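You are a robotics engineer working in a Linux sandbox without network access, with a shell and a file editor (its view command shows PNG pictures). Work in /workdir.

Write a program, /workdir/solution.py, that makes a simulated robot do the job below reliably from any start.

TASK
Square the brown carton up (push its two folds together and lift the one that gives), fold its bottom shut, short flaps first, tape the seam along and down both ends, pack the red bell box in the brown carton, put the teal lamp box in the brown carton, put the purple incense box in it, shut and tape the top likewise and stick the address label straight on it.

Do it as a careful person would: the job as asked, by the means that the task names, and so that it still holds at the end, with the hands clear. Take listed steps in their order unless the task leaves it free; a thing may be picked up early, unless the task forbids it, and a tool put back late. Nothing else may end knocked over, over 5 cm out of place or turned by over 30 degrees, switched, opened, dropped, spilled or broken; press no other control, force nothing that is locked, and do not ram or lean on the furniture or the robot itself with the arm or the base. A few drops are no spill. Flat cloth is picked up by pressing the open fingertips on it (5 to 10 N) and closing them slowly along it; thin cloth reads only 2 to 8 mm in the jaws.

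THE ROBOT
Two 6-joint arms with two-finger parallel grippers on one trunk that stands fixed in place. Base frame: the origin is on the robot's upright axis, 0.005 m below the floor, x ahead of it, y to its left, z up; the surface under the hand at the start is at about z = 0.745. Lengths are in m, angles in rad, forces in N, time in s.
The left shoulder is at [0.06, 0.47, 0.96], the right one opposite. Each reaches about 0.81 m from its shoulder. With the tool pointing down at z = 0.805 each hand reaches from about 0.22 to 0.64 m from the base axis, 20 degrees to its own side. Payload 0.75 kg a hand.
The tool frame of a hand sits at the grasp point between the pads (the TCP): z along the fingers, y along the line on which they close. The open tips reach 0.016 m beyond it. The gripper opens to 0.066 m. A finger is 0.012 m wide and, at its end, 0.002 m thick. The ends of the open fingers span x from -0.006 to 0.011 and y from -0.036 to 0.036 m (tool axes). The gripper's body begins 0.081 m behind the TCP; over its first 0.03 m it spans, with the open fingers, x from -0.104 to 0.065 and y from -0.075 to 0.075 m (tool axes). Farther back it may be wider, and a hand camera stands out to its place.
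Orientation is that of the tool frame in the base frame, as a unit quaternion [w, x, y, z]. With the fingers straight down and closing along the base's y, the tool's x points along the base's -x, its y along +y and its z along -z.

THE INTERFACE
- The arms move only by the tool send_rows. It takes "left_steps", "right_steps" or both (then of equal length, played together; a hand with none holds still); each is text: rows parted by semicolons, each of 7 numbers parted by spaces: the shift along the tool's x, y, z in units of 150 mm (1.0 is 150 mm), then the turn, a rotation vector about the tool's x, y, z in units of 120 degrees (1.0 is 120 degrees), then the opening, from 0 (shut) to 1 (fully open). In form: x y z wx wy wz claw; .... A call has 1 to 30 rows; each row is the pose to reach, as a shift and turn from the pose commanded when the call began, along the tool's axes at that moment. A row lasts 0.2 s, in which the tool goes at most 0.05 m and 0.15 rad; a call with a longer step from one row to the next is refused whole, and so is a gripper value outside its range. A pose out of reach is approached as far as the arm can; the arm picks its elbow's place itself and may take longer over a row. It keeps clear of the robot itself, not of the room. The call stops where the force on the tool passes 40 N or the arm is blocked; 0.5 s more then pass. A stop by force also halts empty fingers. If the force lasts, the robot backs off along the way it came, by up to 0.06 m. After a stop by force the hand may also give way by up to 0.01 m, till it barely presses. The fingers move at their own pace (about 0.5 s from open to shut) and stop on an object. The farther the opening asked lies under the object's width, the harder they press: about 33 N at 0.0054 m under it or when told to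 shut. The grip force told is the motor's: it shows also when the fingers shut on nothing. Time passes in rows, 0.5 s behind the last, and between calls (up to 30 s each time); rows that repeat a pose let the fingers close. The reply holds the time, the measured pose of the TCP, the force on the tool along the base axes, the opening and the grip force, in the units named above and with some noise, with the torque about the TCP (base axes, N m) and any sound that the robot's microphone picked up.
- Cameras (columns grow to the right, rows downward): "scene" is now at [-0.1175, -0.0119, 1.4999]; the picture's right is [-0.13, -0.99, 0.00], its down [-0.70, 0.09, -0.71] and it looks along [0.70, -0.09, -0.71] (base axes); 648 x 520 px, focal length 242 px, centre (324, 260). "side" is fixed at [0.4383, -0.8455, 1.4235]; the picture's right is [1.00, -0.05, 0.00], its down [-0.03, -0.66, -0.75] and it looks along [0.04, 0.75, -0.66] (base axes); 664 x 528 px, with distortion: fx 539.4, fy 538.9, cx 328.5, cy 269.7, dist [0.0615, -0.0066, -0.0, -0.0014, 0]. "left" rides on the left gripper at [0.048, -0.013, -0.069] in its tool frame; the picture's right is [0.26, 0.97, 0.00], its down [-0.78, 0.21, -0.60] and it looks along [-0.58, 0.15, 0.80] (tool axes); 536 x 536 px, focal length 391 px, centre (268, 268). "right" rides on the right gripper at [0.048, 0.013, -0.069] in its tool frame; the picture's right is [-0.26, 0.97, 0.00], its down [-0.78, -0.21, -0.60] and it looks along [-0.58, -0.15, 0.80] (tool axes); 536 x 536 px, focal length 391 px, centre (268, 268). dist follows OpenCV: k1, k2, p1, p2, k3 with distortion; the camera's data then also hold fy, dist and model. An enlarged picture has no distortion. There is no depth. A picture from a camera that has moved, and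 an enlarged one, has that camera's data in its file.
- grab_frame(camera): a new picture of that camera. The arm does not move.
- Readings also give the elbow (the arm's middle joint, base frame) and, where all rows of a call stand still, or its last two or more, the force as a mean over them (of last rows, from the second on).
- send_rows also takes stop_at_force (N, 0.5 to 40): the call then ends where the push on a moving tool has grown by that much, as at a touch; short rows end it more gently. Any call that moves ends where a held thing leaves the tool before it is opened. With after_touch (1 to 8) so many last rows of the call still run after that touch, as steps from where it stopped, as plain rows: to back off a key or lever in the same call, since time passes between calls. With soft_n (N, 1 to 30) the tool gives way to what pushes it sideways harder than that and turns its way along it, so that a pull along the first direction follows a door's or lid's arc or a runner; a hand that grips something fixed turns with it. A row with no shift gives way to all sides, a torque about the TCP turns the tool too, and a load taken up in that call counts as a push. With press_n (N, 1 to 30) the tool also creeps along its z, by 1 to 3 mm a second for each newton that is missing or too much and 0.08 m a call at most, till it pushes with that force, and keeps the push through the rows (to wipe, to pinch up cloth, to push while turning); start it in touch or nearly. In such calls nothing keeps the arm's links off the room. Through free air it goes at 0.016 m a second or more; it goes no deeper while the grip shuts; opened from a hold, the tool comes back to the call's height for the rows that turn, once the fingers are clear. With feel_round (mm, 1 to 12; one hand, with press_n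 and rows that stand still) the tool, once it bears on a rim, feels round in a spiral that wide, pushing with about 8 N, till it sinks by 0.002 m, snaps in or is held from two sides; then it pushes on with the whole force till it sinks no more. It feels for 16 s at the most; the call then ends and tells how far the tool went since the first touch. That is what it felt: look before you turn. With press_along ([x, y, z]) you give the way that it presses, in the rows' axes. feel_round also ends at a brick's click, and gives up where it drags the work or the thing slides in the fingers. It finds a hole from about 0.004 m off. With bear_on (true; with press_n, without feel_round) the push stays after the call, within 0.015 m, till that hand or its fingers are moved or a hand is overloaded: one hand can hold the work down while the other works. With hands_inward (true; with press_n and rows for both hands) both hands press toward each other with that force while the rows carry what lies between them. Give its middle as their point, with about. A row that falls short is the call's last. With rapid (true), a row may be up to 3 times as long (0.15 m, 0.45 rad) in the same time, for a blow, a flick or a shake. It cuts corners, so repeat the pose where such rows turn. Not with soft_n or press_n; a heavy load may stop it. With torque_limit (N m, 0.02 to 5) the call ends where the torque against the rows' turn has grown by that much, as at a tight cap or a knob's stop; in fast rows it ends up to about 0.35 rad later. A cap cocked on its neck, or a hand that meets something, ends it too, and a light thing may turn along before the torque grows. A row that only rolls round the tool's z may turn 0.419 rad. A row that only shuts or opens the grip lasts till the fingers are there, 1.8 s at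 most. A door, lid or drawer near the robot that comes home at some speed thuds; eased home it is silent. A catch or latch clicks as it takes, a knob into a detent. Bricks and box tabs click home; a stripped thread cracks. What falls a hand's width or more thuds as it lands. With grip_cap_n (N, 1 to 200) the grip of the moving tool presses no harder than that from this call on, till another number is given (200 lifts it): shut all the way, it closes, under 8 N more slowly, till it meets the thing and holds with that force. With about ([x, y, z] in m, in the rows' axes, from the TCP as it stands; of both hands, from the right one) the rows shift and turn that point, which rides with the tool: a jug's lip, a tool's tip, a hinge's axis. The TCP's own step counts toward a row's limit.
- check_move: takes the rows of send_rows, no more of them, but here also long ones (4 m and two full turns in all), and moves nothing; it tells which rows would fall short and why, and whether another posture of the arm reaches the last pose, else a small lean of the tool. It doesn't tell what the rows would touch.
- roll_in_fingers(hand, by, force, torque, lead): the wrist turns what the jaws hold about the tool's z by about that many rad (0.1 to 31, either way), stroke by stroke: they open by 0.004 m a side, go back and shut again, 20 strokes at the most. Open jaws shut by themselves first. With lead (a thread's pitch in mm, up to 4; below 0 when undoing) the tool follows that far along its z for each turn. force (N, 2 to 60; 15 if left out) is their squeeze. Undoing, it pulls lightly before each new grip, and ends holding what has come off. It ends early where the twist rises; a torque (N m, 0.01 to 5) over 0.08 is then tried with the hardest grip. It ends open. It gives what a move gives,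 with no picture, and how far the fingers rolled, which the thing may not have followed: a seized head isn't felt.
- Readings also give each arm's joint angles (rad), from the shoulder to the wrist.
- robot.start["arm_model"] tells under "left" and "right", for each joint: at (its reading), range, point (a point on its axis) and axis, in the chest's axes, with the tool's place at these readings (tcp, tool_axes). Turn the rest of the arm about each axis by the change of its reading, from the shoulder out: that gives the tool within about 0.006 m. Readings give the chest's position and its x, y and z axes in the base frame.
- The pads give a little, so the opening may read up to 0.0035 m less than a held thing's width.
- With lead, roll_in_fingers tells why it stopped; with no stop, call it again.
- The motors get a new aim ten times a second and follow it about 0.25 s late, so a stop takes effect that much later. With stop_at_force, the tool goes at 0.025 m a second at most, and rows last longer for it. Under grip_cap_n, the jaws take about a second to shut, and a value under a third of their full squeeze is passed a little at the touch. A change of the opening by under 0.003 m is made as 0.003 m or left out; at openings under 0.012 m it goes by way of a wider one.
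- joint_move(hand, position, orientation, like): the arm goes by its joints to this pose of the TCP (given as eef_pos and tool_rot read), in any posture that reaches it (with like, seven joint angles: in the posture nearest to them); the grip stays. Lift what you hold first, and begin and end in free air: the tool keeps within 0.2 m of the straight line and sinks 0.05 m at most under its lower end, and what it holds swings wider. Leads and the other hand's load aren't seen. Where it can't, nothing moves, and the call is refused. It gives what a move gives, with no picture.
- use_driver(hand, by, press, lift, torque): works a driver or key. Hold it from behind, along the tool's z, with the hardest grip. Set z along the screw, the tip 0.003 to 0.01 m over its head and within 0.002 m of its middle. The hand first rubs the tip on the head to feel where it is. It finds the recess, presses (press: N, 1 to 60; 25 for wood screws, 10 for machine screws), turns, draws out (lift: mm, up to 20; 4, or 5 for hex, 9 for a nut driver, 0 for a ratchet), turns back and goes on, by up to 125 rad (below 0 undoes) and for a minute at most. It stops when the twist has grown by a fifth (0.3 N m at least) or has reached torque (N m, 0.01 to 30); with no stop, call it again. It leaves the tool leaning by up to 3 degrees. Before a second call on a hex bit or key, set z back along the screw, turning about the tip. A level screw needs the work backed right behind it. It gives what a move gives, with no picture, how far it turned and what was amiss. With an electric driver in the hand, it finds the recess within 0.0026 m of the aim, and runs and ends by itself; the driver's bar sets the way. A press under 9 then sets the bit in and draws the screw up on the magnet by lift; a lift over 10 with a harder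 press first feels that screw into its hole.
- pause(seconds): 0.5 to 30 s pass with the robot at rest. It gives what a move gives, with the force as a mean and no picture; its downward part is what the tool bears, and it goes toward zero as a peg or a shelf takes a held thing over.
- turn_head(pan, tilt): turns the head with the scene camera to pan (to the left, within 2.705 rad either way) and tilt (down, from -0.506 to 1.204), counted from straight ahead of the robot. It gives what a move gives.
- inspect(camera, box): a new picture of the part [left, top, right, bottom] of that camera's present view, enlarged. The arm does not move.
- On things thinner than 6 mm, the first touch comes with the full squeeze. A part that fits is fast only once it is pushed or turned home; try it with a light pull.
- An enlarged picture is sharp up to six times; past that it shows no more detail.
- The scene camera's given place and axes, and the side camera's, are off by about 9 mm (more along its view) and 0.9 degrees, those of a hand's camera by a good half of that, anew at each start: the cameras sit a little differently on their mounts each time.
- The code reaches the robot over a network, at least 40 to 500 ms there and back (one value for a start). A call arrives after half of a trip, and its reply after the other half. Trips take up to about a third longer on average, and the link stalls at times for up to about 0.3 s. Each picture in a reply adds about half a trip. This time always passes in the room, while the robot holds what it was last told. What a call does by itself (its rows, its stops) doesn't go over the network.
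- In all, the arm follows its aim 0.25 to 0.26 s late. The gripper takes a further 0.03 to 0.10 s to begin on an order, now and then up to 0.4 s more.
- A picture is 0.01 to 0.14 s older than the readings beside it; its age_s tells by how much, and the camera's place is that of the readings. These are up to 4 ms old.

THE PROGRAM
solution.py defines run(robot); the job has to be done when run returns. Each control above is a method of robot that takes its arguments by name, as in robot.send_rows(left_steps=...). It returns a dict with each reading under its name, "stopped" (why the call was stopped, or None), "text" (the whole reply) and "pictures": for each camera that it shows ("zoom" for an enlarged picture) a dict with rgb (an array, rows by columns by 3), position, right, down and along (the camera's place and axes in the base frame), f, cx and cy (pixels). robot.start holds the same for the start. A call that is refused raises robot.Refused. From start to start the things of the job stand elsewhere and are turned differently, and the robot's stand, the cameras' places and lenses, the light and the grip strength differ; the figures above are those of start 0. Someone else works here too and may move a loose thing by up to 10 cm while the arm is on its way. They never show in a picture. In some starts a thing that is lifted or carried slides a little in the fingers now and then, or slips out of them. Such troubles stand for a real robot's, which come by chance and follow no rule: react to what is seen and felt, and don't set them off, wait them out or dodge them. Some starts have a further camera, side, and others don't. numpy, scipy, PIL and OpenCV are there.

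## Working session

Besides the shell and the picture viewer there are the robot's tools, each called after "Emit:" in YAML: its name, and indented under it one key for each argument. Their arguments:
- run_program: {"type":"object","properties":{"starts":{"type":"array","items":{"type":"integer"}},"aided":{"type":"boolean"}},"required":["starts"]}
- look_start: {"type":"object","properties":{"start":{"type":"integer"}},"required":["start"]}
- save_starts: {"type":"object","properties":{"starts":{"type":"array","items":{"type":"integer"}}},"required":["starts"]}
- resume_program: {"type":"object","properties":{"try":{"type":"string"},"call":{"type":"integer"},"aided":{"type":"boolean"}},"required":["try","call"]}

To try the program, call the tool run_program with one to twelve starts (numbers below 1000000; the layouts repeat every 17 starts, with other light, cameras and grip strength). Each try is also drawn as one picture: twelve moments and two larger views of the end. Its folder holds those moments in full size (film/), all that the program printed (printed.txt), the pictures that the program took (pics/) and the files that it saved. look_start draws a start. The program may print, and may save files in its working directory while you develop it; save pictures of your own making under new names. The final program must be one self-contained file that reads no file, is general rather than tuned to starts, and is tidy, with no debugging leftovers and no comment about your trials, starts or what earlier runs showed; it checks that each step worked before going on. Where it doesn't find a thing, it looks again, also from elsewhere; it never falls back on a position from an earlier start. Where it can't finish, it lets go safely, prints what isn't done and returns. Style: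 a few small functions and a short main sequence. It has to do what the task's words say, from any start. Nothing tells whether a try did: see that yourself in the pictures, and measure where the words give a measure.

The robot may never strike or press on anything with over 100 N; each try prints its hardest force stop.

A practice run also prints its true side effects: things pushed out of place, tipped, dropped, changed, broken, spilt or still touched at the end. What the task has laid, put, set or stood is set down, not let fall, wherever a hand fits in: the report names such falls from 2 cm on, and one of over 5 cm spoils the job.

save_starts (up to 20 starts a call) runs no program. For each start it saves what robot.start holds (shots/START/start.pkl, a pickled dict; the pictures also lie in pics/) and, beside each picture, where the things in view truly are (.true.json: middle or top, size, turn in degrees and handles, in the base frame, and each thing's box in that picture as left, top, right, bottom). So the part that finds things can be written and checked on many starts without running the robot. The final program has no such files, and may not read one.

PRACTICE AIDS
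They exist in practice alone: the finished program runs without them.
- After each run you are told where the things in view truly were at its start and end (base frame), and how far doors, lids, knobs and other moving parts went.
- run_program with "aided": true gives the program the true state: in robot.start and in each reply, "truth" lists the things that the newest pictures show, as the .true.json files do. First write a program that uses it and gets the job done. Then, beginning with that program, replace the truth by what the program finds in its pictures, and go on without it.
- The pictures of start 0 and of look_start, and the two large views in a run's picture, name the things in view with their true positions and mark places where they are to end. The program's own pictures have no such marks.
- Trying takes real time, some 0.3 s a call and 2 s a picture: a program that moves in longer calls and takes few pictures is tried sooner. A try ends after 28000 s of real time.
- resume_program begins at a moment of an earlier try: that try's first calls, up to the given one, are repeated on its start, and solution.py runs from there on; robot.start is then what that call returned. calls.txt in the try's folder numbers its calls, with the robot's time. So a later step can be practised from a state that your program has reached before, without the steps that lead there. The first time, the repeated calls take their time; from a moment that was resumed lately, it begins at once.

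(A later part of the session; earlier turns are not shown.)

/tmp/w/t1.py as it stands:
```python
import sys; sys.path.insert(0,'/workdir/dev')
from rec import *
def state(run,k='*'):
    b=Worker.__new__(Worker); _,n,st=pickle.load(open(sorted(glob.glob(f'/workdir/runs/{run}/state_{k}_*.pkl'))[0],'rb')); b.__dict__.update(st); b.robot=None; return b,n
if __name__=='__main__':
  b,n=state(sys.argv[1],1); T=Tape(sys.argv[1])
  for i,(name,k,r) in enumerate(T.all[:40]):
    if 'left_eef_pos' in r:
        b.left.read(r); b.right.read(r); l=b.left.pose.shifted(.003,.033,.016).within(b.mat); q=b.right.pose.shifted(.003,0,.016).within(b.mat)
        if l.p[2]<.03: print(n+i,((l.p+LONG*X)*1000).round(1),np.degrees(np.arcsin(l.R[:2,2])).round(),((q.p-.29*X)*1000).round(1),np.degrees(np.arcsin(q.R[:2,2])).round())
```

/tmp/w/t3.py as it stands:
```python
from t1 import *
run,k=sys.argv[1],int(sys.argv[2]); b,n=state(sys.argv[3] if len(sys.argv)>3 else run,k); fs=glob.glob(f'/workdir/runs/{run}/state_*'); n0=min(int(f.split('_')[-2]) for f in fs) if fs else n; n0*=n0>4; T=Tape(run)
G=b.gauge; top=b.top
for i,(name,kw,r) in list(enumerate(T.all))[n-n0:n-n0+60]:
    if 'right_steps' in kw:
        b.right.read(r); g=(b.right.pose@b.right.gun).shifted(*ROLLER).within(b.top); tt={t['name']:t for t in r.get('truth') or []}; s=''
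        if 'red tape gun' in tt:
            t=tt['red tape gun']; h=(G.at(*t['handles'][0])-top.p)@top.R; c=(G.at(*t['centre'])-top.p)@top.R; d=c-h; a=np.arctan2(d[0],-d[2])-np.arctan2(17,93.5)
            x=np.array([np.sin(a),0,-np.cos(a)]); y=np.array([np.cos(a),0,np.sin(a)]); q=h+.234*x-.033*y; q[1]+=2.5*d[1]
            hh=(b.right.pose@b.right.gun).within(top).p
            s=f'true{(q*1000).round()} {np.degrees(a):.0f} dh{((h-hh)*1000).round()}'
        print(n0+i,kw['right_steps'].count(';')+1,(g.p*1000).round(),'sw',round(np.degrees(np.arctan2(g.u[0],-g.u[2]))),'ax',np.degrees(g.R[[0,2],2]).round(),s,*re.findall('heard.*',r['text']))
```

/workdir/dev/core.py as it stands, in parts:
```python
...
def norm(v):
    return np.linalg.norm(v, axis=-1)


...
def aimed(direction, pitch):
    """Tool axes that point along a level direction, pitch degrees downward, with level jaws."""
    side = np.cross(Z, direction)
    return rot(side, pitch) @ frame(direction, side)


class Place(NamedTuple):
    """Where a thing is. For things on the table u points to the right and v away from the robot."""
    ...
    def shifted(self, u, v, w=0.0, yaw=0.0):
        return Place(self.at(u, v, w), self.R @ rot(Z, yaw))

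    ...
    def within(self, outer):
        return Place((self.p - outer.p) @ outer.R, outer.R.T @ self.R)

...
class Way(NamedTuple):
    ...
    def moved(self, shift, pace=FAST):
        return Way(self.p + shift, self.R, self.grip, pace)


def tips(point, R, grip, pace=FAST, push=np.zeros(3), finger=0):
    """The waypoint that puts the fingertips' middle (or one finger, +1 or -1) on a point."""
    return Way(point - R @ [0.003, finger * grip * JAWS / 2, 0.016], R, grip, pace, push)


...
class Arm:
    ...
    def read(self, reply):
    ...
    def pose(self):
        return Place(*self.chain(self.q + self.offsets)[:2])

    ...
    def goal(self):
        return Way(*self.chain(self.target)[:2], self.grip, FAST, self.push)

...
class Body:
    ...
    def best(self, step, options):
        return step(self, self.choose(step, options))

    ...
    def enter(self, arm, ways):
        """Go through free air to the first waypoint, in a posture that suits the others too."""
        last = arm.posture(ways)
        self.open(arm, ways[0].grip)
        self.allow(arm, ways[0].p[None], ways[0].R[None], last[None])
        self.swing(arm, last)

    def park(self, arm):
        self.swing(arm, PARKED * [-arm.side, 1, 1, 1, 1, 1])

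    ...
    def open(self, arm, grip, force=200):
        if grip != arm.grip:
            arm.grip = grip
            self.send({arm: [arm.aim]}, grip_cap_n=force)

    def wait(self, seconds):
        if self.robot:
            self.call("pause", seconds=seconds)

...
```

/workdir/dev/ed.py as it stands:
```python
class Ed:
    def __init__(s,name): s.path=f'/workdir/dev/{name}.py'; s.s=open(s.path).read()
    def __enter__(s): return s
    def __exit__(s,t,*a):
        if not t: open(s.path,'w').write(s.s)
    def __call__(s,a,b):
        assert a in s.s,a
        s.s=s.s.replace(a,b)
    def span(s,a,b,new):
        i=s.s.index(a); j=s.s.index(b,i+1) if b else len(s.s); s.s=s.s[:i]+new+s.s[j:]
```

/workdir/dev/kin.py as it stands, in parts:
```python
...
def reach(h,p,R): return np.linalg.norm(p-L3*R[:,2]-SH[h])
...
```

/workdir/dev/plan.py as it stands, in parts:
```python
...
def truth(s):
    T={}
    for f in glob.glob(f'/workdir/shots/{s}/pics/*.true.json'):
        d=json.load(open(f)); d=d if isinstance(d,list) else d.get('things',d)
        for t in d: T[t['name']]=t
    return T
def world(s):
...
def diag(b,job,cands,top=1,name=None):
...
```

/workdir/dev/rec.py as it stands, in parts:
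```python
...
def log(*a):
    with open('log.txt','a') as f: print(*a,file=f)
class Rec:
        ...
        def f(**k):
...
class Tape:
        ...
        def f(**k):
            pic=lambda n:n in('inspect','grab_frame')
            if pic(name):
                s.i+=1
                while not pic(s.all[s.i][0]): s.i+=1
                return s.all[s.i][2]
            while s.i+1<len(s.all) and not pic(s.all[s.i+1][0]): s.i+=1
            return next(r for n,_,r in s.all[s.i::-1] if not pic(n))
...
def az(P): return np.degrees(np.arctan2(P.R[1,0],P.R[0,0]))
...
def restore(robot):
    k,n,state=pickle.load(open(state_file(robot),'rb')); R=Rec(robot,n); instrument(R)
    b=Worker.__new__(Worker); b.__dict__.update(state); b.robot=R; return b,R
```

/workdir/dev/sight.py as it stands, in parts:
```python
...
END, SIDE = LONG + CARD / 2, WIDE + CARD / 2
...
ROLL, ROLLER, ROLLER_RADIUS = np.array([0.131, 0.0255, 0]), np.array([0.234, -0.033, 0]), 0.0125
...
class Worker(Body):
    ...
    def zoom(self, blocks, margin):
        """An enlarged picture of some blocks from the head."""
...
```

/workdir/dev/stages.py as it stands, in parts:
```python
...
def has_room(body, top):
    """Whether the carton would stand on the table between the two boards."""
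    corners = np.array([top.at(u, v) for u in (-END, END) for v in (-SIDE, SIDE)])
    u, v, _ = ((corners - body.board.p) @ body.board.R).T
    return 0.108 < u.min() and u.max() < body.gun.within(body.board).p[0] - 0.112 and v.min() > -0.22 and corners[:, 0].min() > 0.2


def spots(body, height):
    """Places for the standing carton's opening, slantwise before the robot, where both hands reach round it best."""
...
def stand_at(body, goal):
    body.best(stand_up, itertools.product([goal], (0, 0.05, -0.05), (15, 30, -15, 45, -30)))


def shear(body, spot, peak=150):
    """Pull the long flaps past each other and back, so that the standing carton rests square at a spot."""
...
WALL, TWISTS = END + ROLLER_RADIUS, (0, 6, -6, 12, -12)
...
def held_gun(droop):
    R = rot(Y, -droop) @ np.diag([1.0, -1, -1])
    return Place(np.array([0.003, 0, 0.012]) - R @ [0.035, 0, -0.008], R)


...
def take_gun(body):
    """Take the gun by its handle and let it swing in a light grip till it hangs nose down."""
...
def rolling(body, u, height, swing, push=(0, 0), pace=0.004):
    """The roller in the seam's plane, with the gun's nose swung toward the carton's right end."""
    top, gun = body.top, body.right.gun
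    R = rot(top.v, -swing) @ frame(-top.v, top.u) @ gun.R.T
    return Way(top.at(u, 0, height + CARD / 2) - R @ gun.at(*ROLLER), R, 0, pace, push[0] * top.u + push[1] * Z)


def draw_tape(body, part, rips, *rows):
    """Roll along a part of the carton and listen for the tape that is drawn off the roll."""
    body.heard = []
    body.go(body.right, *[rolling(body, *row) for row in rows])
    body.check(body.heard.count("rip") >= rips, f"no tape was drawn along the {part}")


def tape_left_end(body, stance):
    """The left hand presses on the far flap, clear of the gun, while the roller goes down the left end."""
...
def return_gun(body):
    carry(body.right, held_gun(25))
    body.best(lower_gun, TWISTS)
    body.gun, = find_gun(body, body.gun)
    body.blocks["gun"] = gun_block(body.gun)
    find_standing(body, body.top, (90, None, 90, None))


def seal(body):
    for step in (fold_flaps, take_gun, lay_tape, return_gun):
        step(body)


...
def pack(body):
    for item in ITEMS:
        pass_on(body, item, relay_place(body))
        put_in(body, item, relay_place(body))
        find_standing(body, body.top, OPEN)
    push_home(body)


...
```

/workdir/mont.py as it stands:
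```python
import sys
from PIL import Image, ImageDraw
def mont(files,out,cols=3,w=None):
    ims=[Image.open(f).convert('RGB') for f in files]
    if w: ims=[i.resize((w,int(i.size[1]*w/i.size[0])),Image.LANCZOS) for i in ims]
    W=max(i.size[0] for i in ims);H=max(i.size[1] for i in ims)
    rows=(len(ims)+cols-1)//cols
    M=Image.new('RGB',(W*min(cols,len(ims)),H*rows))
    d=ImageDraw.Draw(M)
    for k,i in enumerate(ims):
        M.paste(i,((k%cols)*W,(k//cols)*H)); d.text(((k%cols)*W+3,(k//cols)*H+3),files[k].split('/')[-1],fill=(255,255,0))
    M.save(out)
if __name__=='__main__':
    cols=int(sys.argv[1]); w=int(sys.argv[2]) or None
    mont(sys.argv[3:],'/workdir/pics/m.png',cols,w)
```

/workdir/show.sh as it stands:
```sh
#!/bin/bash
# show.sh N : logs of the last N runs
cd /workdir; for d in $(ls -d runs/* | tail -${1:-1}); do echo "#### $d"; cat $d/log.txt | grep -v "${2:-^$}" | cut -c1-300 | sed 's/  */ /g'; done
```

Emit:
resume_program:
  try: "073_start3"
  call: 207
  aided: true

```text
start 3: the program crashed; ended at 602 s after 23 calls; force stops 1, the hardest at 40 N; side effects: order gun is still touched; carton back bottom is still touched; picture: runs/075_start3/film.png
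truly, at the start (base frame, m): brown carton middle [0.44, -0.084, 0.751], turned -83.0 degrees; red bell box middle [0.527, 0.228, 0.799], turned -94.0 degrees; brown carton inside top [0.395, -0.09, 0.838], turned -83.0 degrees; teal lamp box middle [0.521, 0.128, 0.791], turned -94.0 degrees; purple incense box middle [0.609, 0.172, 0.779], turned -94.0 degrees; address label middle [0.384, 0.188, 0.837], turned -94.0 degrees; brown carton left bottom flap middle [0.346, -0.061, 0.758], turned to 0.0 degrees (shut 90.0, open 0.0); brown carton front bottom flap middle [0.346, -0.096, 0.751], turned to 0.0 degrees (shut 90.0, open 0.0); brown carton left wall middle [0.435, -0.049, 0.758], turned to 2.0 degrees (shut 90.0, open 0.0); brown carton back bottom flap middle [0.368, -0.265, 0.761], turned to 0.0 degrees (shut 90.0, open 0.0); label feeder middle [0.41, 0.186, 0.799], turned -94.0 degrees; brown carton back wall middle [0.461, -0.253, 0.761], turned to 178.0 degrees (shut 90.0, open 0.0); brown carton right bottom flap middle [0.376, -0.299, 0.754], turned to -0.0 degrees (shut 90.0, open 0.0); brown carton left top flap middle [0.524, -0.038, 0.758], turned to 0.0 degrees (shut 90.0, open 0.0); brown carton front top flap middle [0.533, -0.073, 0.751], turned to 0.0 degrees (shut 90.0, open 0.0); brown carton right wall middle [0.465, -0.288, 0.754], turned to 2.0 degrees (shut 90.0, open 0.0)
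truly, at the end (base frame, m): brown carton middle [0.278, -0.139, 0.886], turned -71.0 degrees; red bell box middle [0.527, 0.229, 0.799], turned -94.0 degrees; brown carton inside top [0.36, -0.11, 0.931], turned -71.0 degrees; teal lamp box middle [0.52, 0.129, 0.791], turned -94.0 degrees; purple incense box middle [0.609, 0.173, 0.779], turned -94.0 degrees; address label middle [0.384, 0.189, 0.837], turned -94.0 degrees; brown carton left bottom flap middle [0.334, -0.039, 0.933], turned to 90.0 degrees (shut 90.0, open 0.0); brown carton back bottom flap middle [0.403, -0.101, 0.936], turned to 90.2 degrees (shut 90.0, open 0.0); red tape gun middle [0.287, 0.123, 0.99], turned -68.0 degrees; brown carton back wall middle [0.444, -0.087, 0.886], turned to 92.0 degrees (shut 90.0, open 0.0); brown carton left wall middle [0.321, 0.002, 0.886], turned to 88.0 degrees (shut 90.0, open 0.0); brown carton front bottom flap middle [0.319, -0.125, 0.936], turned to 90.3 degrees (shut 90.0, open 0.0); brown carton right bottom flap middle [0.388, -0.187, 0.932], turned to 90.3 degrees (shut 90.0, open 0.0); brown carton left top flap middle [0.321, 0.002, 0.796], turned to 0.2 degrees (shut 90.0, open 0.0); brown carton right wall middle [0.401, -0.228, 0.886], turned to 88.0 degrees (shut 90.0, open 0.0); brown carton front top flap middle [0.278, -0.139, 0.792], turned to 0.5 degrees (shut 90.0, open 0.0)
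truly, parts that move: brown carton left bottom flap turns from 90 (shut) to 0 (open) degrees: 0 at the start, 0 to 90 on the way, 90 at the end; brown carton front bottom flap turns from 90 (shut) to 0 (open) degrees: 0 at the start, 0 to 90.3 on the way, 90.3 at the end; brown carton left wall turns from 90 (shut) to 0 (open) degrees: 2 at the start, 2 to 88 on the way, 88 at the end; brown carton back bottom flap turns from 90 (shut) to 0 (open) degrees: 0 at the start, 0 to 90.3 on the way, 90.2 at the end; brown carton back wall turns from 90 (shut) to 0 (open) degrees: 178 at the start, 92 to 178 on the way, 92 at the end; brown carton right bottom flap turns from 90 (shut) to 0 (open) degrees: -0 at the start, -0 to 90.4 on the way, 90.3 at the end; brown carton left top flap turns from 90 (shut) to 0 (open) degrees: 0 at the start, 0 to 0.2 on the way, 0.2 at the end; brown carton front top flap turns from 90 (shut) to 0 (open) degrees: 0 at the start, 0 to 0.5 on the way, 0.5 at the end
Traceback (most recent call last):
  File "solution.py", line 19, in run
    if any([go((-WALL-.005,-.01,s)),go((-WALL,-.01,s,(6,0))),go((-WALL,-.01,s,(12,0))),go((-WALL,-.016,s,(12,0)))]): break
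                                    ~~^^^^^^^^^^^^^^^^^^^^^^
  File "solution.py", line 6, in go
    b.heard=[]; b.go(r,*[rolling(b,*x) for x in rows]); return ''.join(x[0] for x in b.heard)
                ~~~~^^^^^^^^^^^^^^^^^^^^^^^^^^^^^^^^^^
  File "/workdir/dev/core.py", line 395, in go
    self.move({arm: ways})
    ~~~~~~~~~^^^^^^^^^^^^^
  File "/workdir/dev/core.py", line 392, in move
    self.follow(parts)
    ~~~~~~~~~~~^^^^^^^
  File "/workdir/dev/core.py", line 408, in follow
    self.send(commands)
    ~~~~~~~~~^^^^^^^^^^
  File "/workdir/dev/core.py", line 439, in send
    raise Failed("a hand was stopped on its way")
core.Failed: a hand was stopped on its way
```

```bash
cd /tmp/w && grep -v heard /workdir/runs/075_start3/log.txt; python3 t3.py 075_start3 5 073_start3 | sed 's/  */ /g'; ls /workdir/runs/075_start3/pics | tail -4
```

```text
66 0.01800085126862097
72 0.017777252531124124
[230] : stopped in row 2 (right hand): the force on the tool passed its limit at 40 N (the readings are from after the stop); the commanded pose is now the measured one
209 20 [155. -0. -40.] sw -62 ax [-0. 0.] true[156. 18. -38.] -62 dh[ 1. -1. 0.]
210 25 [138. -1. 19.] sw -59 ax [0. 0.] true[144. 17. 5.] -55 dh[-1. -1. 2.] heard: rip, rip
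211 30 [75. -0. 13.] sw -10 ax [-0. 0.] true[73. 16. 13.] -10 dh[-1. -3. -0.] heard: rip, rip
212 20 [-4. 1. 13.] sw -10 ax [-0. 0.] true[-8. 15. 13.] -11 dh[-1. -3. -1.] heard: rip, rip, rip
216 30 [-78. 1. 14.] sw -10 ax [-0. 0.] true[-82. 12. 14.] -11 dh[-0. -4. -2.] heard: rip, rip, rip, rip
217 14 [-115. -2. 12.] sw -10 ax [0. 0.] true[-122. 8. 13.] -12 dh[-0. -5. -2.]
218 30 [-138. -0. 6.] sw 50 ax [ 0. -0.] true[-142. 12. 1.] 49 dh[ 1. -8. -2.] heard: rip
219 5 [-146. -1. 2.] sw 64 ax [0. 0.] true[-149. 11. -4.] 63 dh[ 1. -7. -1.]
225 4 [-143. -1. -10.] sw 64 ax [0. 0.] true[-145. 10. -15.] 63 dh[ 1. -8. -1.]
226 2 [-132. 3. -13.] sw 64 ax [-1. 0.] true[-136. 14. -19.] 62 dh[-0. -8. -1.]
227 1 [-127. 7. -13.] sw 63 ax [-2. 0.] true[-135. 16. -26.] 59 dh[ 1. -7. -0.]
228 2 [-127. 6. -18.] sw 63 ax [-2. 1.] true[-134. 18. -31.] 59 dh[ 2. -8. -1.]
229 6 [-144. 1. -10.] sw 70 ax [0. 0.] true[-150. 10. -24.] 66 dh[ 2. -8. -0.]
230 2 [-130. 3. -34.] sw 71 ax [-1. 2.] true[-136. 16. -48.] 67 dh[ 2. -8. -0.]
251_zoom.json
251_zoom.png
264_zoom.json
264_zoom.png
```

```bash
cd /workdir && tail -13 runs/075_start3/trace.txt | cut -c1-70; cat > /tmp/w/t4.py <<'E'
from t1 import *
b,n=state('073_start3',5); T=Tape('075_start3')
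for i,(nm,k,r) in enumerate(T.all):
    if 'right_steps' in k and i>8:
        b.right.read(r); P=b.right.pose; print(207+i,b.right.q.round(2),norm(P.p-HAND*P.R[:,2]-b.right.shoulder).round(3),r['right_ft_torque'])
print(b.top.p,az(b.top),b.right.gun)
E
cd /tmp/w; python3 t4.py
```

```text
217 578  | l F[ 3 -1 -5] w66 | r F[ -1 -10   2] w22 [0.271, -0.125, 0.
218 585  | l F[ 2 -2 -5] w66 | r F[ -1 -21  -5] w22 [0.278, -0.139, 0.
219 587  | l F[ 2 -2 -6] w66 | r F[  1 -23  -3] w22 [0.278, -0.139, 0.
221 588  | l F[ 4 -3  0] w0 | r F[  0 -24  -4] w22 [0.278, -0.139, 0.8
222 593  | l F[-13  10  -1] w0 | r F[ -1 -24  -3] w22 [0.278, -0.139, 
223 593  | l F[-9  7 -1] w0 | r F[  1 -24  -3] w22 [0.278, -0.139, 0.8
224 595  | l F[ 3  0 24] w0 | r F[ -1 -24  -2] w22 [0.278, -0.139, 0.8
225 597  | l F[ 4  1 23] w0 | r F[0 5 0] w22 [0.278, -0.139, 0.886] y-
226 598  | l F[ 5  2 23] w0 | r F[ 1 27 -9] w22 [0.278, -0.139, 0.886]
227 598  | l F[ 3  1 24] w0 | r F[ 1 28 -8] w22 [0.278, -0.139, 0.886]
228 599  | l F[ 4  1 24] w0 | r F[-2  2  1] w22 [0.278, -0.139, 0.886]
229 601  | l F[ 4  1 24] w0 | r F[ -1 -24  -3] w22 [0.278, -0.139, 0.8
230 602  | l F[-3  3  0] w0 | r F[ 0 -8 -3] w22 [0.278, -0.139, 0.886]
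216 [ 1.22  0.    2.08  1.11 -1.11 -0.72] 0.356 [0.36, 0.28, 0.23]
217 [ 1.29  0.09  1.97  1.17 -1.15 -0.76] 0.381 [0.52, 0.31, 0.23]
218 [ 1.51  0.66  1.2   1.33 -1.09 -2.07] 0.531 [0.4, -0.01, -0.18]
219 [ 1.53  0.84  0.97  1.39 -1.07 -2.38] 0.56 [0.33, 0.09, 0.17]
225 [ 1.53  0.84  1.01  1.37 -1.08 -2.34] 0.555 [0.23, 0.35, 0.26]
226 [ 1.51  0.83  1.04  1.37 -1.09 -2.31] 0.552 [0.46, 0.36, 0.07]
227 [ 1.5   0.82  1.05  1.37 -1.09 -2.3 ] 0.55 [0.57, 0.43, 0.16]
228 [ 1.5   0.83  1.05  1.37 -1.1  -2.29] 0.551 [0.47, 0.47, 0.21]
229 [ 1.54  0.91  0.94  1.39 -1.07 -2.46] 0.565 [0.42, -0.05, -0.18]
230 [ 1.52  0.91  1.01  1.39 -1.07 -2.4 ] 0.557 [0.32, -0.02, -0.03]
[ 0.3635 -0.1142  0.9371] -70.83995826812337 Place(p=array([-0.0299,  0.    ,  0.0113]), R=array([[ 0.9856,  0.    , -0.1691],
       [ 0.    , -1.    ,  0.    ],
       [-0.1691,  0.    , -0.9856]]))
```

View /workdir/runs/075_start3/pics/264_zoom.png

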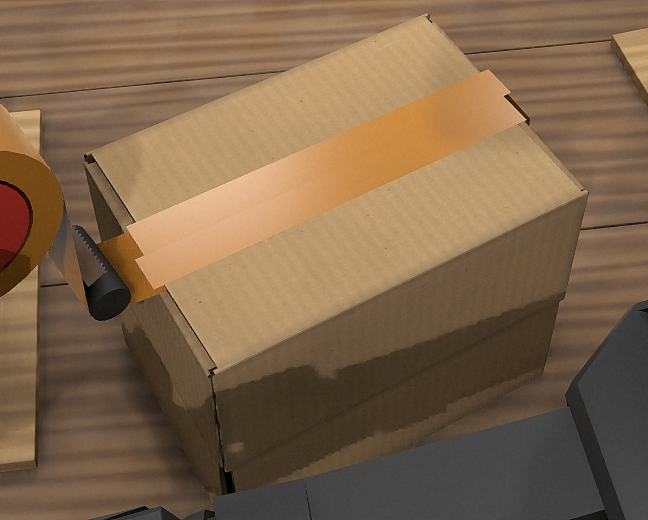

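```bash
cd /workdir
ls runs/073_start3/p | tail -3; cat > /tmp/w/t4.py <<'E'
from t1 import *
for run in ('075_start3','073_start3'):
  T=Tape(run); print([r['right_grip_force'] for n,k,r in T.all if 'right_steps' in k][-14:])
E
cd /tmp/w; python3 t4.py; grep -h -o "right_grip_force[^,]*" /workdir/runs/06[0-2]_start0/*.txt | sort | uniq -c | sort -rn | head -3; cd /workdir; python3 mont.py 1 648 $(ls runs/073_start3/p/* | tail -1)
```

```text
190.png
196.png
206.png
[26.3, 27.4, 26.9, 26.5, 26.0, 26.6, 26.5, 26.4, 26.3, 27.2, 27.1, 27.2, 26.6, 27.3]
[26.5, 27.1, 26.8, 26.9, 8.2, 26.0, 26.6, 26.7, 26.7, 26.1, 26.5, 26.4, 26.6, 26.2]
```

View /workdir/pics/m.png

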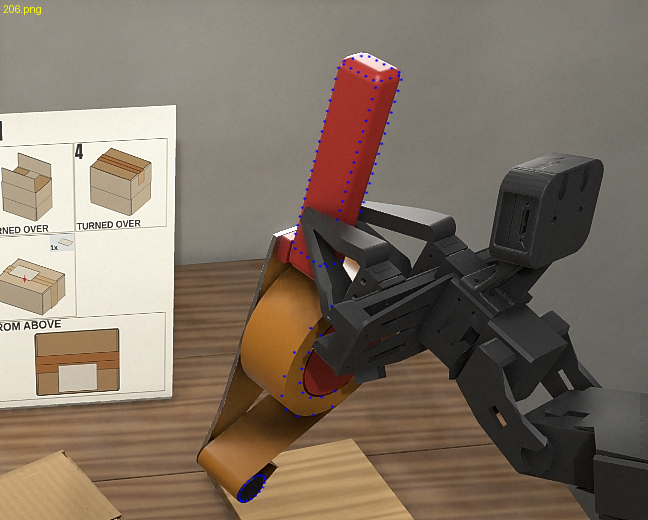

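```bash
cd /workdir && python3 - <<'E'
import sys; sys.path.insert(0,'dev')
from ed import Ed
with Ed('stages') as e:
    e("R @ [0.035, 0, -0.008], R)","R @ [0.038, 0, -0.015], R)")
    e("Place(np.array([0.003, 0, 0.012]) - R","Place(np.array([0.003, 0, 0.007]) - R")
    e("gun.at(0.035, 0, -0.012)","gun.at(0.038, 0, -0.024)")
E
cat >> dev/rec.py <<'E'
def gun_truth(b,R):
    """true roller place/swing in the carton's axes, and what the arm believes"""
    t=R.truth['red tape gun']; G,top=b.gauge,b.top; h=(G.at(*t['handles'][0])-top.p)@top.R; d=(G.at(*t['centre'])-top.p)@top.R-h; a=np.arctan2(d[0],-d[2])-np.arctan2(17,93.5)
    q=h+.234*np.array([np.sin(a),0,-np.cos(a)])-.033*np.array([np.cos(a),0,np.sin(a)]); q[1]+=2.5*(d[1]-.002)
    P=(b.right.pose@b.right.gun); g=P.shifted(*ROLLER).within(top); f=lambda x:','.join(str(round(1000*y)) for y in x)
    return f"fk {f(g.p)} {np.degrees(np.arctan2(g.u[0],-g.u[2])):.0f} true {f(q)} {np.degrees(a):.0f} dh {f(h-P.within(top).p)} F{f(b.right.force/1000)}"
E
cat > solution.py <<'E'
import sys; sys.path.insert(0,'/workdir/dev')
from rec import *
def run(robot):
    b,R=restore(robot); l,r=b.arms; top=b.top; take_gun(b); log(gun_truth(b,R),r.gun.p,np.degrees(r.gun.R[2,0]))
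    b.wait(.5); pickle.dump((5,R.n,{a:v for a,v in b.__dict__.items() if a!='robot'}),open(f'state_5_{R.n}_t{R.time:.1f}.pkl','wb')); log('saved',R.n)
    b.zoom(b.work,.03)
    def go(*rows,show=True):
        b.heard=[]; b.go(r,*[rolling(b,*x) for x in rows]); h=''.join(x[0] for x in b.heard); log(R.n,rows[-1][2:4],gun_truth(b,R),h); return h
    go((0.22, 0.04, -20,(0,0),FAST),(WALL + 0.02, -0.04, -70,(0,0),STEADY))
    go((WALL,-.042,-70),(WALL,-.042,-70,(-6,0)));go((WALL,-.042,-70,(-10,0)))
    for z in (-.034,-.026,-.018,-.01,-.003): go((WALL,z,-70,(-10,0)))
    go((WALL + 0.005, 0.02, -60))
    go((0.118, 0.022, -8, (0, 0), STEADY), (0.118, ROLLER_RADIUS, -8, (0, -9)),(0, ROLLER_RADIUS, -8, (0, -9)))
    b.go(l,l.goal.moved(0.04*Z-0.03*top.u)); b.park(l)
    go((-0.108, ROLLER_RADIUS, -8, (0, -9),.0025)),go((-END, 0.022, 0), (-WALL, 0.022, 35, (0, 0), STEADY),(-WALL - 0.004, 0.006, 66, (0, 0), STEADY))
    press = tips(top.at(-.07, 0.066, 0.004), aimed(rot(Z, -35) @ top.u, 38) @ rot(Z, -30), 0, SLOW, -13 * Z); above = press.moved(0.03 * Z + 0.01 * (top.v - top.u))
    b.enter(l,[above,press]); b.go(l,press)
    for s in (66,74,82):
        if any([go((-WALL-.003,.002,s)),go((-WALL,-.008,s,(6,0),.002)),go((-WALL,-.016,s,(12,0),.002))]): break
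    for z in (-.024,-.032,-.04,-.046): go((-WALL,z,s,(12,0)))
E
```

```text
(no output)
```

Emit:
resume_program:
  try: "073_start3"
  call: 191
  aided: true

```text
start 3: the program crashed; ended at 604 s after 41 calls; force stops 1, the hardest at 40 N; side effects: order gun is still touched; carton back bottom is still touched; picture: runs/076_start3/film.png
truly, at the start (base frame, m): brown carton middle [0.44, -0.084, 0.751], turned -83.0 degrees; red bell box middle [0.527, 0.228, 0.799], turned -94.0 degrees; brown carton inside top [0.395, -0.09, 0.838], turned -83.0 degrees; teal lamp box middle [0.521, 0.128, 0.791], turned -94.0 degrees; purple incense box middle [0.609, 0.172, 0.779], turned -94.0 degrees; address label middle [0.384, 0.188, 0.837], turned -94.0 degrees; brown carton left bottom flap middle [0.346, -0.061, 0.758], turned to 0.0 degrees (shut 90.0, open 0.0); brown carton front bottom flap middle [0.346, -0.096, 0.751], turned to 0.0 degrees (shut 90.0, open 0.0); brown carton left wall middle [0.435, -0.049, 0.758], turned to 2.0 degrees (shut 90.0, open 0.0); brown carton back bottom flap middle [0.368, -0.265, 0.761], turned to 0.0 degrees (shut 90.0, open 0.0); label feeder middle [0.41, 0.186, 0.799], turned -94.0 degrees; brown carton back wall middle [0.461, -0.253, 0.761], turned to 178.0 degrees (shut 90.0, open 0.0); brown carton right bottom flap middle [0.376, -0.299, 0.754], turned to -0.0 degrees (shut 90.0, open 0.0); brown carton left top flap middle [0.524, -0.038, 0.758], turned to 0.0 degrees (shut 90.0, open 0.0); brown carton front top flap middle [0.533, -0.073, 0.751], turned to 0.0 degrees (shut 90.0, open 0.0); brown carton right wall middle [0.465, -0.288, 0.754], turned to 2.0 degrees (shut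 90.0, open 0.0)
truly, at the end (base frame, m): brown carton middle [0.278, -0.139, 0.886], turned -71.0 degrees; red bell box middle [0.527, 0.229, 0.799], turned -94.0 degrees; brown carton inside top [0.36, -0.11, 0.931], turned -71.0 degrees; teal lamp box middle [0.52, 0.129, 0.791], turned -94.0 degrees; purple incense box middle [0.609, 0.173, 0.779], turned -94.0 degrees; address label middle [0.384, 0.189, 0.837], turned -94.0 degrees; brown carton left bottom flap middle [0.334, -0.039, 0.933], turned to 90.0 degrees (shut 90.0, open 0.0); brown carton back bottom flap middle [0.403, -0.101, 0.936], turned to 90.3 degrees (shut 90.0, open 0.0); red tape gun middle [0.278, 0.117, 1.027], turned -71.0 degrees; brown carton back wall middle [0.444, -0.087, 0.886], turned to 92.0 degrees (shut 90.0, open 0.0); brown carton left wall middle [0.321, 0.002, 0.886], turned to 88.0 degrees (shut 90.0, open 0.0); brown carton front bottom flap middle [0.319, -0.124, 0.936], turned to 90.2 degrees (shut 90.0, open 0.0); brown carton right bottom flap middle [0.388, -0.187, 0.932], turned to 90.4 degrees (shut 90.0, open 0.0); brown carton left top flap middle [0.321, 0.002, 0.796], turned to 0.2 degrees (shut 90.0, open 0.0); brown carton back top flap middle [0.443, -0.087, 0.792], turned to 0.6 degrees (shut 90.0, open 0.0); brown carton right wall middle [0.401, -0.228, 0.886], turned to 88.0 degrees (shut 90.0, open 0.0)
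truly, parts that move: brown carton left bottom flap turns from 90 (shut) to 0 (open) degrees: 0 at the start, 0 to 90 on the way, 90 at the end; brown carton front bottom flap turns from 90 (shut) to 0 (open) degrees: 0 at the start, -5.6 to 90.3 on the way, 90.2 at the end; brown carton left wall turns from 90 (shut) to 0 (open) degrees: 2 at the start, 2 to 135 on the way, 88 at the end; brown carton back bottom flap turns from 90 (shut) to 0 (open) degrees: 0 at the start, 0 to 90.3 on the way, 90.3 at the end; brown carton back wall turns from 90 (shut) to 0 (open) degrees: 178 at the start, 45 to 178 on the way, 92 at the end; brown carton right bottom flap turns from 90 (shut) to 0 (open) degrees: -0 at the start, -0 to 148.8 on the way, 90.4 at the end; brown carton left top flap turns from 90 (shut) to 0 (open) degrees: 0 at the start, 0 to 0.2 on the way, 0.2 at the end; brown carton front top flap turns from 90 (shut) to 0 (open) degrees: 0 at the start, -0.6 to 3.9 on the way, 0.5 at the end
Traceback (most recent call last):
  File "solution.py", line 19, in run
    if any([go((-WALL-.003,.002,s)),go((-WALL,-.008,s,(6,0),.002)),go((-WALL,-.016,s,(12,0),.002))]): break
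                                    ~~^^^^^^^^^^^^^^^^^^^^^^^^^^^^
  File "solution.py", line 8, in go
    b.heard=[]; b.go(r,*[rolling(b,*x) for x in rows]); h=''.join(x[0] for x in b.heard); log(R.n,rows[-1][2:4],gun_truth(b,R),h); return h
                ~~~~^^^^^^^^^^^^^^^^^^^^^^^^^^^^^^^^^^
  File "/workdir/dev/core.py", line 395, in go
    self.move({arm: ways})
    ~~~~~~~~~^^^^^^^^^^^^^
  File "/workdir/dev/core.py", line 392, in move
    self.follow(parts)
    ~~~~~~~~~~~^^^^^^^
  File "/workdir/dev/core.py", line 408, in follow
    self.send(commands)
    ~~~~~~~~~^^^^^^^^^^
  File "/workdir/dev/core.py", line 439, in send
    raise Failed("a hand was stopped on its way")
core.Failed: a hand was stopped on its way
```

```bash
cd /workdir; ./show.sh 1 heard
```

```text
#### runs/076_start3
 chose lift_gun 0 room 14 cpu 0
[196] tape gun [0.93] moved[0 0] -0 err[-1 1] -0 
[206] tape gun in the hand [0.65] moved[8 2] -9 err[0 0 0] -5 
fk 216,10,11 0 true 216,7,8 0 dh 0,0,0 F11,3,-6 [-0.0294 0. -0.0047] -1.1785337171189194
saved 207
209 (-70, (0, 0)) fk 156,-1,-41 -69 true 155,-6,-40 -69 dh 0,2,0 F-9,4,4 
210 (-70, (-6, 0)) fk 136,0,-43 -68 true 135,-3,-42 -69 dh 0,1,-1 F9,-9,-10 r
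211 (-70, (-10, 0)) fk 134,0,-45 -68 true 134,-5,-46 -67 dh -1,2,1 F10,-10,-8 
212 (-70, (-10, 0)) fk 131,-3,-41 -67 true 132,-6,-44 -66 dh 0,1,0 F10,-8,-17 
213 (-70, (-10, 0)) fk 130,-4,-34 -67 true 131,-9,-40 -65 dh -1,2,1 F10,-8,-17 
214 (-70, (-10, 0)) fk 129,-4,-27 -67 true 131,-9,-35 -64 dh -1,2,2 F10,-7,-16 
215 (-70, (-10, 0)) fk 128,-6,-19 -67 true 131,-12,-27 -64 dh 0,2,2 F8,-6,-17 
216 (-70, (-10, 0)) fk 127,-6,-11 -67 true 130,-14,-20 -64 dh -1,3,2 F7,-4,-14 r
217 (-60,) fk 140,0,19 -59 true 143,-7,11 -56 dh -1,2,1 F1,-1,-15 r
219 (-8, (0, -9)) fk -4,1,13 -10 true -9,-5,13 -11 dh 0,-2,-1 F-3,-10,2 rrrrr
224 (-8, (0, -9)) fk -116,-1,12 -10 true -123,-9,13 -12 dh 0,-2,-2 F-2,-11,2 rrrr
226 (66, (0, 0)) fk -141,0,7 64 true -144,-8,0 63 dh 1,-4,-1 F0,-28,-6 r
231 (66,) fk -140,-1,0 65 true -142,-7,-7 63 dh 1,-5,-2 F2,36,-6 
[232] : stopped in row 3 (right hand): the force on the tool passed its limit at 40 N (the readings are from after the stop); the commanded pose is now the measured one
```

```bash
cd /workdir; cat dev/plan.py; cat /tmp/w/m1.py
```

```text
"""Offline rehearsal on the 17 layouts (practice only)."""
import sys,time,traceback,json,glob; sys.path.insert(0,'/workdir/dev')
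from rec import *
def truth(s):
    T={}
    for f in glob.glob(f'/workdir/shots/{s}/pics/*.true.json'):
        d=json.load(open(f)); d=d if isinstance(d,list) else d.get('things',d)
        for t in d: T[t['name']]=t
    return T
def world(s):
    T=truth(s); o=T.get('red bell box') or T['teal lamp box']; R=rot(Z,o['yaw'])
    B=Place(np.array(o['centre'])-R@[-0.05 if 'red' in o['name'] else 0.05,0.044,o['size'][2]/2+0.012],R)
    b=Worker.__new__(Worker); Body.__init__(b,type('R',(),dict(start=pickle.load(open(f'/workdir/shots/{s}/start.pkl','rb'))))); b.robot=None
    c=T['brown carton']; b.mat=Place(np.r_[c['centre'][:2],B.p[2]],rot(Z,c['yaw'])); b.board=B; b.lower=OPEN; g=T.get('red tape gun')
    b.gun=Place(np.ravel(g['handles']),rot(Z,g['yaw'])) if g else B.shifted(b.mat.within(B).p[0]+.445,-.12,.041,90)
    b.blocks.update(table=B.block((-0.5, -0.2, -0.5), (1, 0.6, -0.011)), board=board_shape(B)[0],feeder=B.block((-0.06, -0.155, 0), (0.06, -0.011, 0.087)),gun=gun_block(b.gun),beyond=B.block((0.1, 0.36, 0), (0.7, 0.6, 0.35)))
    for it,c in zip(ITEMS,[(-.05,.044),(.05,.044),(0,.129)]): b.blocks[it],=item_shape(it,B.shifted(*c,BOARD),it.size[2])
    b.seen=bool(g); return b
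REC={}
def allow(s,arm,p,R,q):
    tag=where()+arm.name[0]
    r=norm(p-HAND*R[...,2]-arm.shoulder); m=q-arm.offsets; j=np.minimum(m-LOWEST,HIGHEST-m).min(0)
    d={'far':FARTHEST-r.max(),'near':r.min()-NEAREST,f'q{j.argmin()}':0.1*j.min()-0.003,'jerk':0.1*(0.9-np.abs(np.diff(q,axis=0,prepend=q[:1])).max())}
    bl=arm.balls(q)
    for n,b in s.blocks.items(): d[n if type(n) is str else n.name[:4]]=clearance(bl[0][:,4:],bl[1][4:],[b]).min()
    o=s.other(arm); c,rr=o.balls(o.target[None])
    d['arm']=(norm(bl[0][:,4:,None]-c[0])-bl[1][4:,None]-rr).min()
    for k,v in d.items():
        if v<0.03: s.rec={**s.rec,tag+' '+k:min(s.rec.get(tag+' '+k,1),v)}
    s.room=min(s.room,min(d.values()))
def choose(self,step,options):
    best,widest=None,-9
    for o in options:
        room=self.rehearse(step,o)
        if room>widest: best,widest=o,room
        if widest>.012: break
    return best
def where():
    f=sys._getframe()
    while f and not('stages' in f.f_code.co_filename and f.f_code.co_name[0]!='<' and f.f_code.co_name not in('draw_tape','approach','pick','hover')): f=f.f_back
    return f'{f.f_code.co_name}:{f.f_lineno}' if f else ''

def diag(b,job,cands,top=1,name=None):
    t=time.time(); rooms=[]
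    for c in cands:
        rooms.append(b.rehearse(job,c))
        if rooms[-1]>.012: break
    t=time.time()-t; old=Body.allow,Body.choose; Body.allow,Body.choose=allow,choose; out=[]; b.rec={}
    for c in [cands[i] for i in np.argsort(rooms)[::-1][:top]] if max(rooms)>-.003 else cands[:40]:
        P=c[0] if type(c) is tuple and isinstance(c[0],Place) else c
        tag=f'{P.within(b.board).p[:2].round(3)} az{az(P):.0f} {c[1:] if P is not c else ""}' if isinstance(P,Place) else str(c)
        ds=[]; b.rehearse(lambda d,c:(ds.append(d),job(d,c)),c); r=sorted((round(1000*v),k) for k,v in ds[0].rec.items()) or [(30,'')]; out.append((r[0][0],tag,r))
    out.sort(reverse=True); Body.allow,Body.choose=old
    for o in out[:top]: print('  ',name or job.__name__,f'{sum(r>0 for r in rooms)}/{len(rooms)} {t:.0f}s',o[1],'; '.join(f'{k} {v}' for v,k in o[2][:3] if v<max(6,o[0]+1)))
import sys; sys.path.insert(0,'/workdir/dev')
from plan import *
for s in range(int(sys.argv[1]),17,2):
    b=world(s); print(s)
    diag(b,push_open,list(itertools.product(range(0, 40, 7), (0, 0.01, -0.015, 0.018, -0.03, -0.045), (0, 13, 20))))
    try: square(b)
    except Failed: b.mat=b.mat.shifted(.13,0); b.angle=78; b.park(b.left)
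    def bottom(d,spot): stand_at(d, spot.shifted(0.02, 0.005)); shear(d, spot); seal(d)
    def packing(d,c): d.top=c.shifted(ASIDE,0); d.spot=c; d.lower=SHUT; d.park(d.right); pack(d); seal(d)
    diag(b,bottom,list(spots(b,2*HALF+FLAP))); diag(b,packing,[c for c in spots(b,2*HALF+CARD/2) if has_room(b,c.shifted(ASIDE,0))])
```

```bash
cd /workdir && python3 - <<'E'
import sys; sys.path.insert(0,'dev')
from ed import Ed
with Ed('core') as e:
    e("min(FARTHEST - reach.max()","min(FARTHEST - 0.01 * self.weight - reach.max()")
with Ed('stages') as e:
    e("WALL, TWISTS = ","HANG, LEFT_SWING = -20, 73\nWALL, TWISTS = ")
    e("aimed(body.top.v, -10), 0)","aimed(body.top.v, HANG - 8), 0)")
    e("held_gun(-10)","held_gun(HANG)")
    e("push=(0, 0), pace=0.004):","push=(0, 0), pace=0.0025, tilt=0):")
    e("R = rot(top.v, -swing) @","R = rot(top.u, -tilt) @ rot(top.v, -swing) @")
    e.span("def tape_left_end","def lower_gun",'''def tape_left_end(body, stance):
    """The left hand presses on the far flap, clear of the gun, while the roller swings against the left end and goes down it."""
    (tilt, u, yaw, pitch), top = stance, body.top
    press = tips(top.at(u, 0.066, 0.004), aimed(rot(Z, -yaw) @ top.u, pitch) @ rot(Z, -30), 0, SLOW, -13 * Z)
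    above = press.moved(0.03 * Z + 0.01 * (top.v - top.u))
    body.enter(body.left, [above, press])
    body.go(body.left, press)
    draw_tape(body, "left end", 2, *[(bite - WALL, height, swing, (0, 0), 0.0025, tilt)
                                     for bite, height, swing in [(0.007, -0.004, LEFT_SWING - 3), (0.007, -0.038, LEFT_SWING), (-0.008, -0.036, LEFT_SWING - 7)]])
    body.go(body.left, above)
    body.park(body.left)


def lay_tape(body):
    """Lay one strip up the right end, along the seam and down the left end, while the left hand holds the flaps."""
    left, right = body.arms
    body.go(right, rolling(body, 0.22, 0.04, -20, pace=FAST), rolling(body, WALL + 0.02, -0.04, -68, pace=STEADY))
    draw_tape(body, "right end", 2, (WALL, -0.042, -68), (WALL, -0.042, -68, (-9, 0)), (WALL, 0.002, -70, (-9, 0)),
              (WALL + 0.005, 0.028, -60))
    draw_tape(body, "seam", 4, (0.12, 0.022, -8, (0, 0), STEADY), (0.12, ROLLER_RADIUS, -8, (0, -9)), (0, ROLLER_RADIUS, -8, (0, -9)))
    body.go(left, left.goal.moved(0.04 * Z - 0.03 * body.top.u))
    body.park(left)
    draw_tape(body, "seam", 4, (-0.11, ROLLER_RADIUS, -8, (0, -9)), (-END, 0.022, 0), (-WALL, 0.024, 35, (0, 0), STEADY),
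              (-WALL - 0.002, 0.008, 58, (0, 0), STEADY))
    body.best(tape_left_end, itertools.product((0, 6, 12), (-0.07, -0.085), (35, 43, 27), (38, 30)))
    body.go(right, rolling(body, -WALL - 0.04, 0.02, 30, pace=STEADY), rolling(body, -WALL - 0.04, 0.09, 0, pace=STEADY))


''')
E
cat > /tmp/w/m1.py <<'E'
import sys; sys.path.insert(0,'/workdir/dev')
from plan import *
stages.HANG=int(sys.argv[1])
for s in eval(sys.argv[2]):
    b=world(s); print(s,end='')
    b.mat=b.mat.shifted(.13,0); b.angle=78; b.park(b.left)
    def bottom(d,spot): stand_at(d, spot.shifted(0.02, 0.005)); shear(d, spot); seal(d)
    def packing(d,c): d.top=c.shifted(ASIDE,0); d.spot=c; d.lower=SHUT; d.park(d.right); pack(d); seal(d)
    diag(b,bottom,list(spots(b,2*HALF+FLAP))); diag(b,packing,[c for c in spots(b,2*HALF+CARD/2) if has_room(b,c.shifted(ASIDE,0))])
E
cd /tmp/w; export OMP_NUM_THREADS=1; time (python3 m1.py -20 "[0,1,3,6,9,12]" > a.txt & python3 m1.py -28 "[0,1,3,6,9,12]" > b.txt; wait); cat a.txt b.txt | sed 's/  */ /g'
```

```text
0 bottom 1/1 0s [ 0.27 -0.065] az-68 fold_long:267r q4 13; fold_long:268r q4 13; tape_left_end:367r arm 13
 packing 13/60 39s [ 0.32 -0.04] az-60 lay_tape:377r table 4; pass_on:448l feeder 4
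1 bottom 2/5 1s [ 0.295 -0.065] az-68 fold_long:267r q4 13; fold_long:268r q4 13; stand_up:149r platform 13
 packing 24/51 33s [ 0.32 -0.01] az-72 lay_tape:377r table 4; pass_on:448l feeder 4
3 bottom 6/27 4s [ 0.295 -0.09 ] az-72 tape_left_end:366l arm 16; tape_left_end:367r arm 16
 packing 24/51 31s [ 0.32 -0.01] az-72 lay_tape:377r table 4; pass_on:448l feeder 4
6 bottom 2/4 1s [ 0.27 -0.065] az-72 shear:170l far 12; shear:171l far 12
 packing 11/35 18s [ 0.295 -0.065] az-68 lay_tape:377r table 4; pass_on:448l feeder 4
9 bottom 3/45 5s [ 0.295 -0.065] az-72 shear:170l far 4; shear:171l far 4
 packing 8/45 20s [ 0.32 -0.04] az-72 lay_tape:377r table 4; pass_on:448l feeder 4; pass_on:448l q1 5
12 bottom 12/48 6s [ 0.27 -0.065] az-72 stand_up:148r platform 5; stand_up:149r platform 5
 packing 6/48 25s [ 0.295 -0.01 ] az-60 lay_tape:377r table 4; pass_on:448l feeder 4; tape_left_end:367r platform 5
0 bottom 1/1 0s [ 0.27 -0.065] az-68 fold_long:267r q4 13; fold_long:268r q4 13; tape_left_end:367r arm 13
 packing 10/60 35s [ 0.32 -0.04] az-60 lay_tape:377r table 4; pass_on:448l feeder 4
1 bottom 3/5 1s [ 0.295 -0.065] az-68 fold_long:267r q4 13; fold_long:268r q4 13; stand_up:149r platform 13
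 packing 24/51 32s [ 0.32 -0.01] az-72 lay_tape:377r table 4; pass_on:448l feeder 4
3 bottom 7/27 5s [ 0.295 -0.09 ] az-72 tape_left_end:366l arm 16; tape_left_end:367r arm 16
 packing 23/51 32s [ 0.32 -0.01] az-72 lay_tape:377r table 4; pass_on:448l feeder 4
6 bottom 2/4 1s [ 0.27 -0.065] az-72 shear:170l far 12; shear:171l far 12
 packing 11/35 19s [ 0.295 -0.065] az-68 lay_tape:377r table 4; pass_on:448l feeder 4
9 bottom 4/45 5s [ 0.295 -0.065] az-72 shear:170l far 4; shear:171l far 4
 packing 8/45 20s [ 0.32 -0.04] az-72 lay_tape:377r table 4; pass_on:448l feeder 4; pass_on:448l q1 5
12 bottom 11/48 5s [ 0.27 -0.065] az-72 stand_up:148r platform 5; stand_up:149r platform 5
 packing 4/48 23s [ 0.295 -0.01 ] az-60 lay_tape:377r table 4; pass_on:448l feeder 4
real	3m11.092s
user	6m7.182s
sys	0m1.074s
```

```bash
cd /workdir && python3 - <<'E'
import sys; sys.path.insert(0,'dev')
from ed import Ed
with Ed('stages') as e:
    e("-0.04, -68, pace=STEADY","-0.04, -61, pace=STEADY")
    e("(WALL, -0.042, -68), (WALL, -0.042, -68, (-9, 0))","(WALL, -0.041, -61), (WALL, -0.041, -61, (-9, 0))")
E
cat > solution.py <<'E'
import sys; sys.path.insert(0,'/workdir/dev')
from rec import *
def run(robot):
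    b,R=restore(robot); l,r=b.arms; top=b.top; take_gun(b); log(gun_truth(b,R),r.gun.p,np.degrees(r.gun.R[2,0]))
    b.wait(.5); pickle.dump((5,R.n,{a:v for a,v in b.__dict__.items() if a!='robot'}),open(f'state_5_{R.n}_t{R.time:.1f}.pkl','wb')); log('saved',R.n)
    b.zoom(b.work,.03)
    def go(*rows,show=True):
        b.heard=[]; b.go(r,*[rolling(b,*x) for x in rows]); h=''.join(x[0] for x in b.heard); log(R.n,rows[-1][2:4],gun_truth(b,R),h); return h
    go((0.22, 0.04, -20,(0,0),FAST),(WALL + 0.02, -0.04, -61,(0,0),STEADY))
    go((WALL,-.041,-61),(WALL,-.041,-61,(-5,0)));go((WALL,-.041,-61,(-9,0)))
    for z in (-.034,-.026,-.018,-.01,.002): go((WALL,z,-70-200*z,(-9,0)))
    go((WALL + 0.005, 0.028, -60))
    go((0.12, 0.022, -8, (0, 0), STEADY), (0.12, ROLLER_RADIUS, -8, (0, -9)),(0, ROLLER_RADIUS, -8, (0, -9)))
    b.go(l,l.goal.moved(0.04*Z-0.03*top.u)); b.park(l)
    go((-0.11, ROLLER_RADIUS, -8, (0, -9),.0025)),go((-END, 0.022, 0), (-WALL, 0.024, 35, (0, 0), STEADY),(-WALL - 0.002, 0.008, 58, (0, 0), STEADY))
    press = tips(top.at(-.07, 0.066, 0.004), aimed(rot(Z, -35) @ top.u, 38) @ rot(Z, -30), 0, SLOW, -13 * Z); above = press.moved(0.03 * Z + 0.01 * (top.v - top.u))
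    b.enter(l,[above,press]); b.go(l,press)
    go((.003-WALL,0,66))
    for z in (-.004,-.012,-.02,-.028,-.034,-.04): go((.007-WALL,z,70-75*z))
    go((-.008-WALL,-.036,66)); b.go(l,above); b.park(l); go((-WALL-.04,.02,30,(0,0),STEADY),(-WALL-.04,.09,0,(0,0),STEADY))
    return_gun(b)
E
```

```text
(no output)
```

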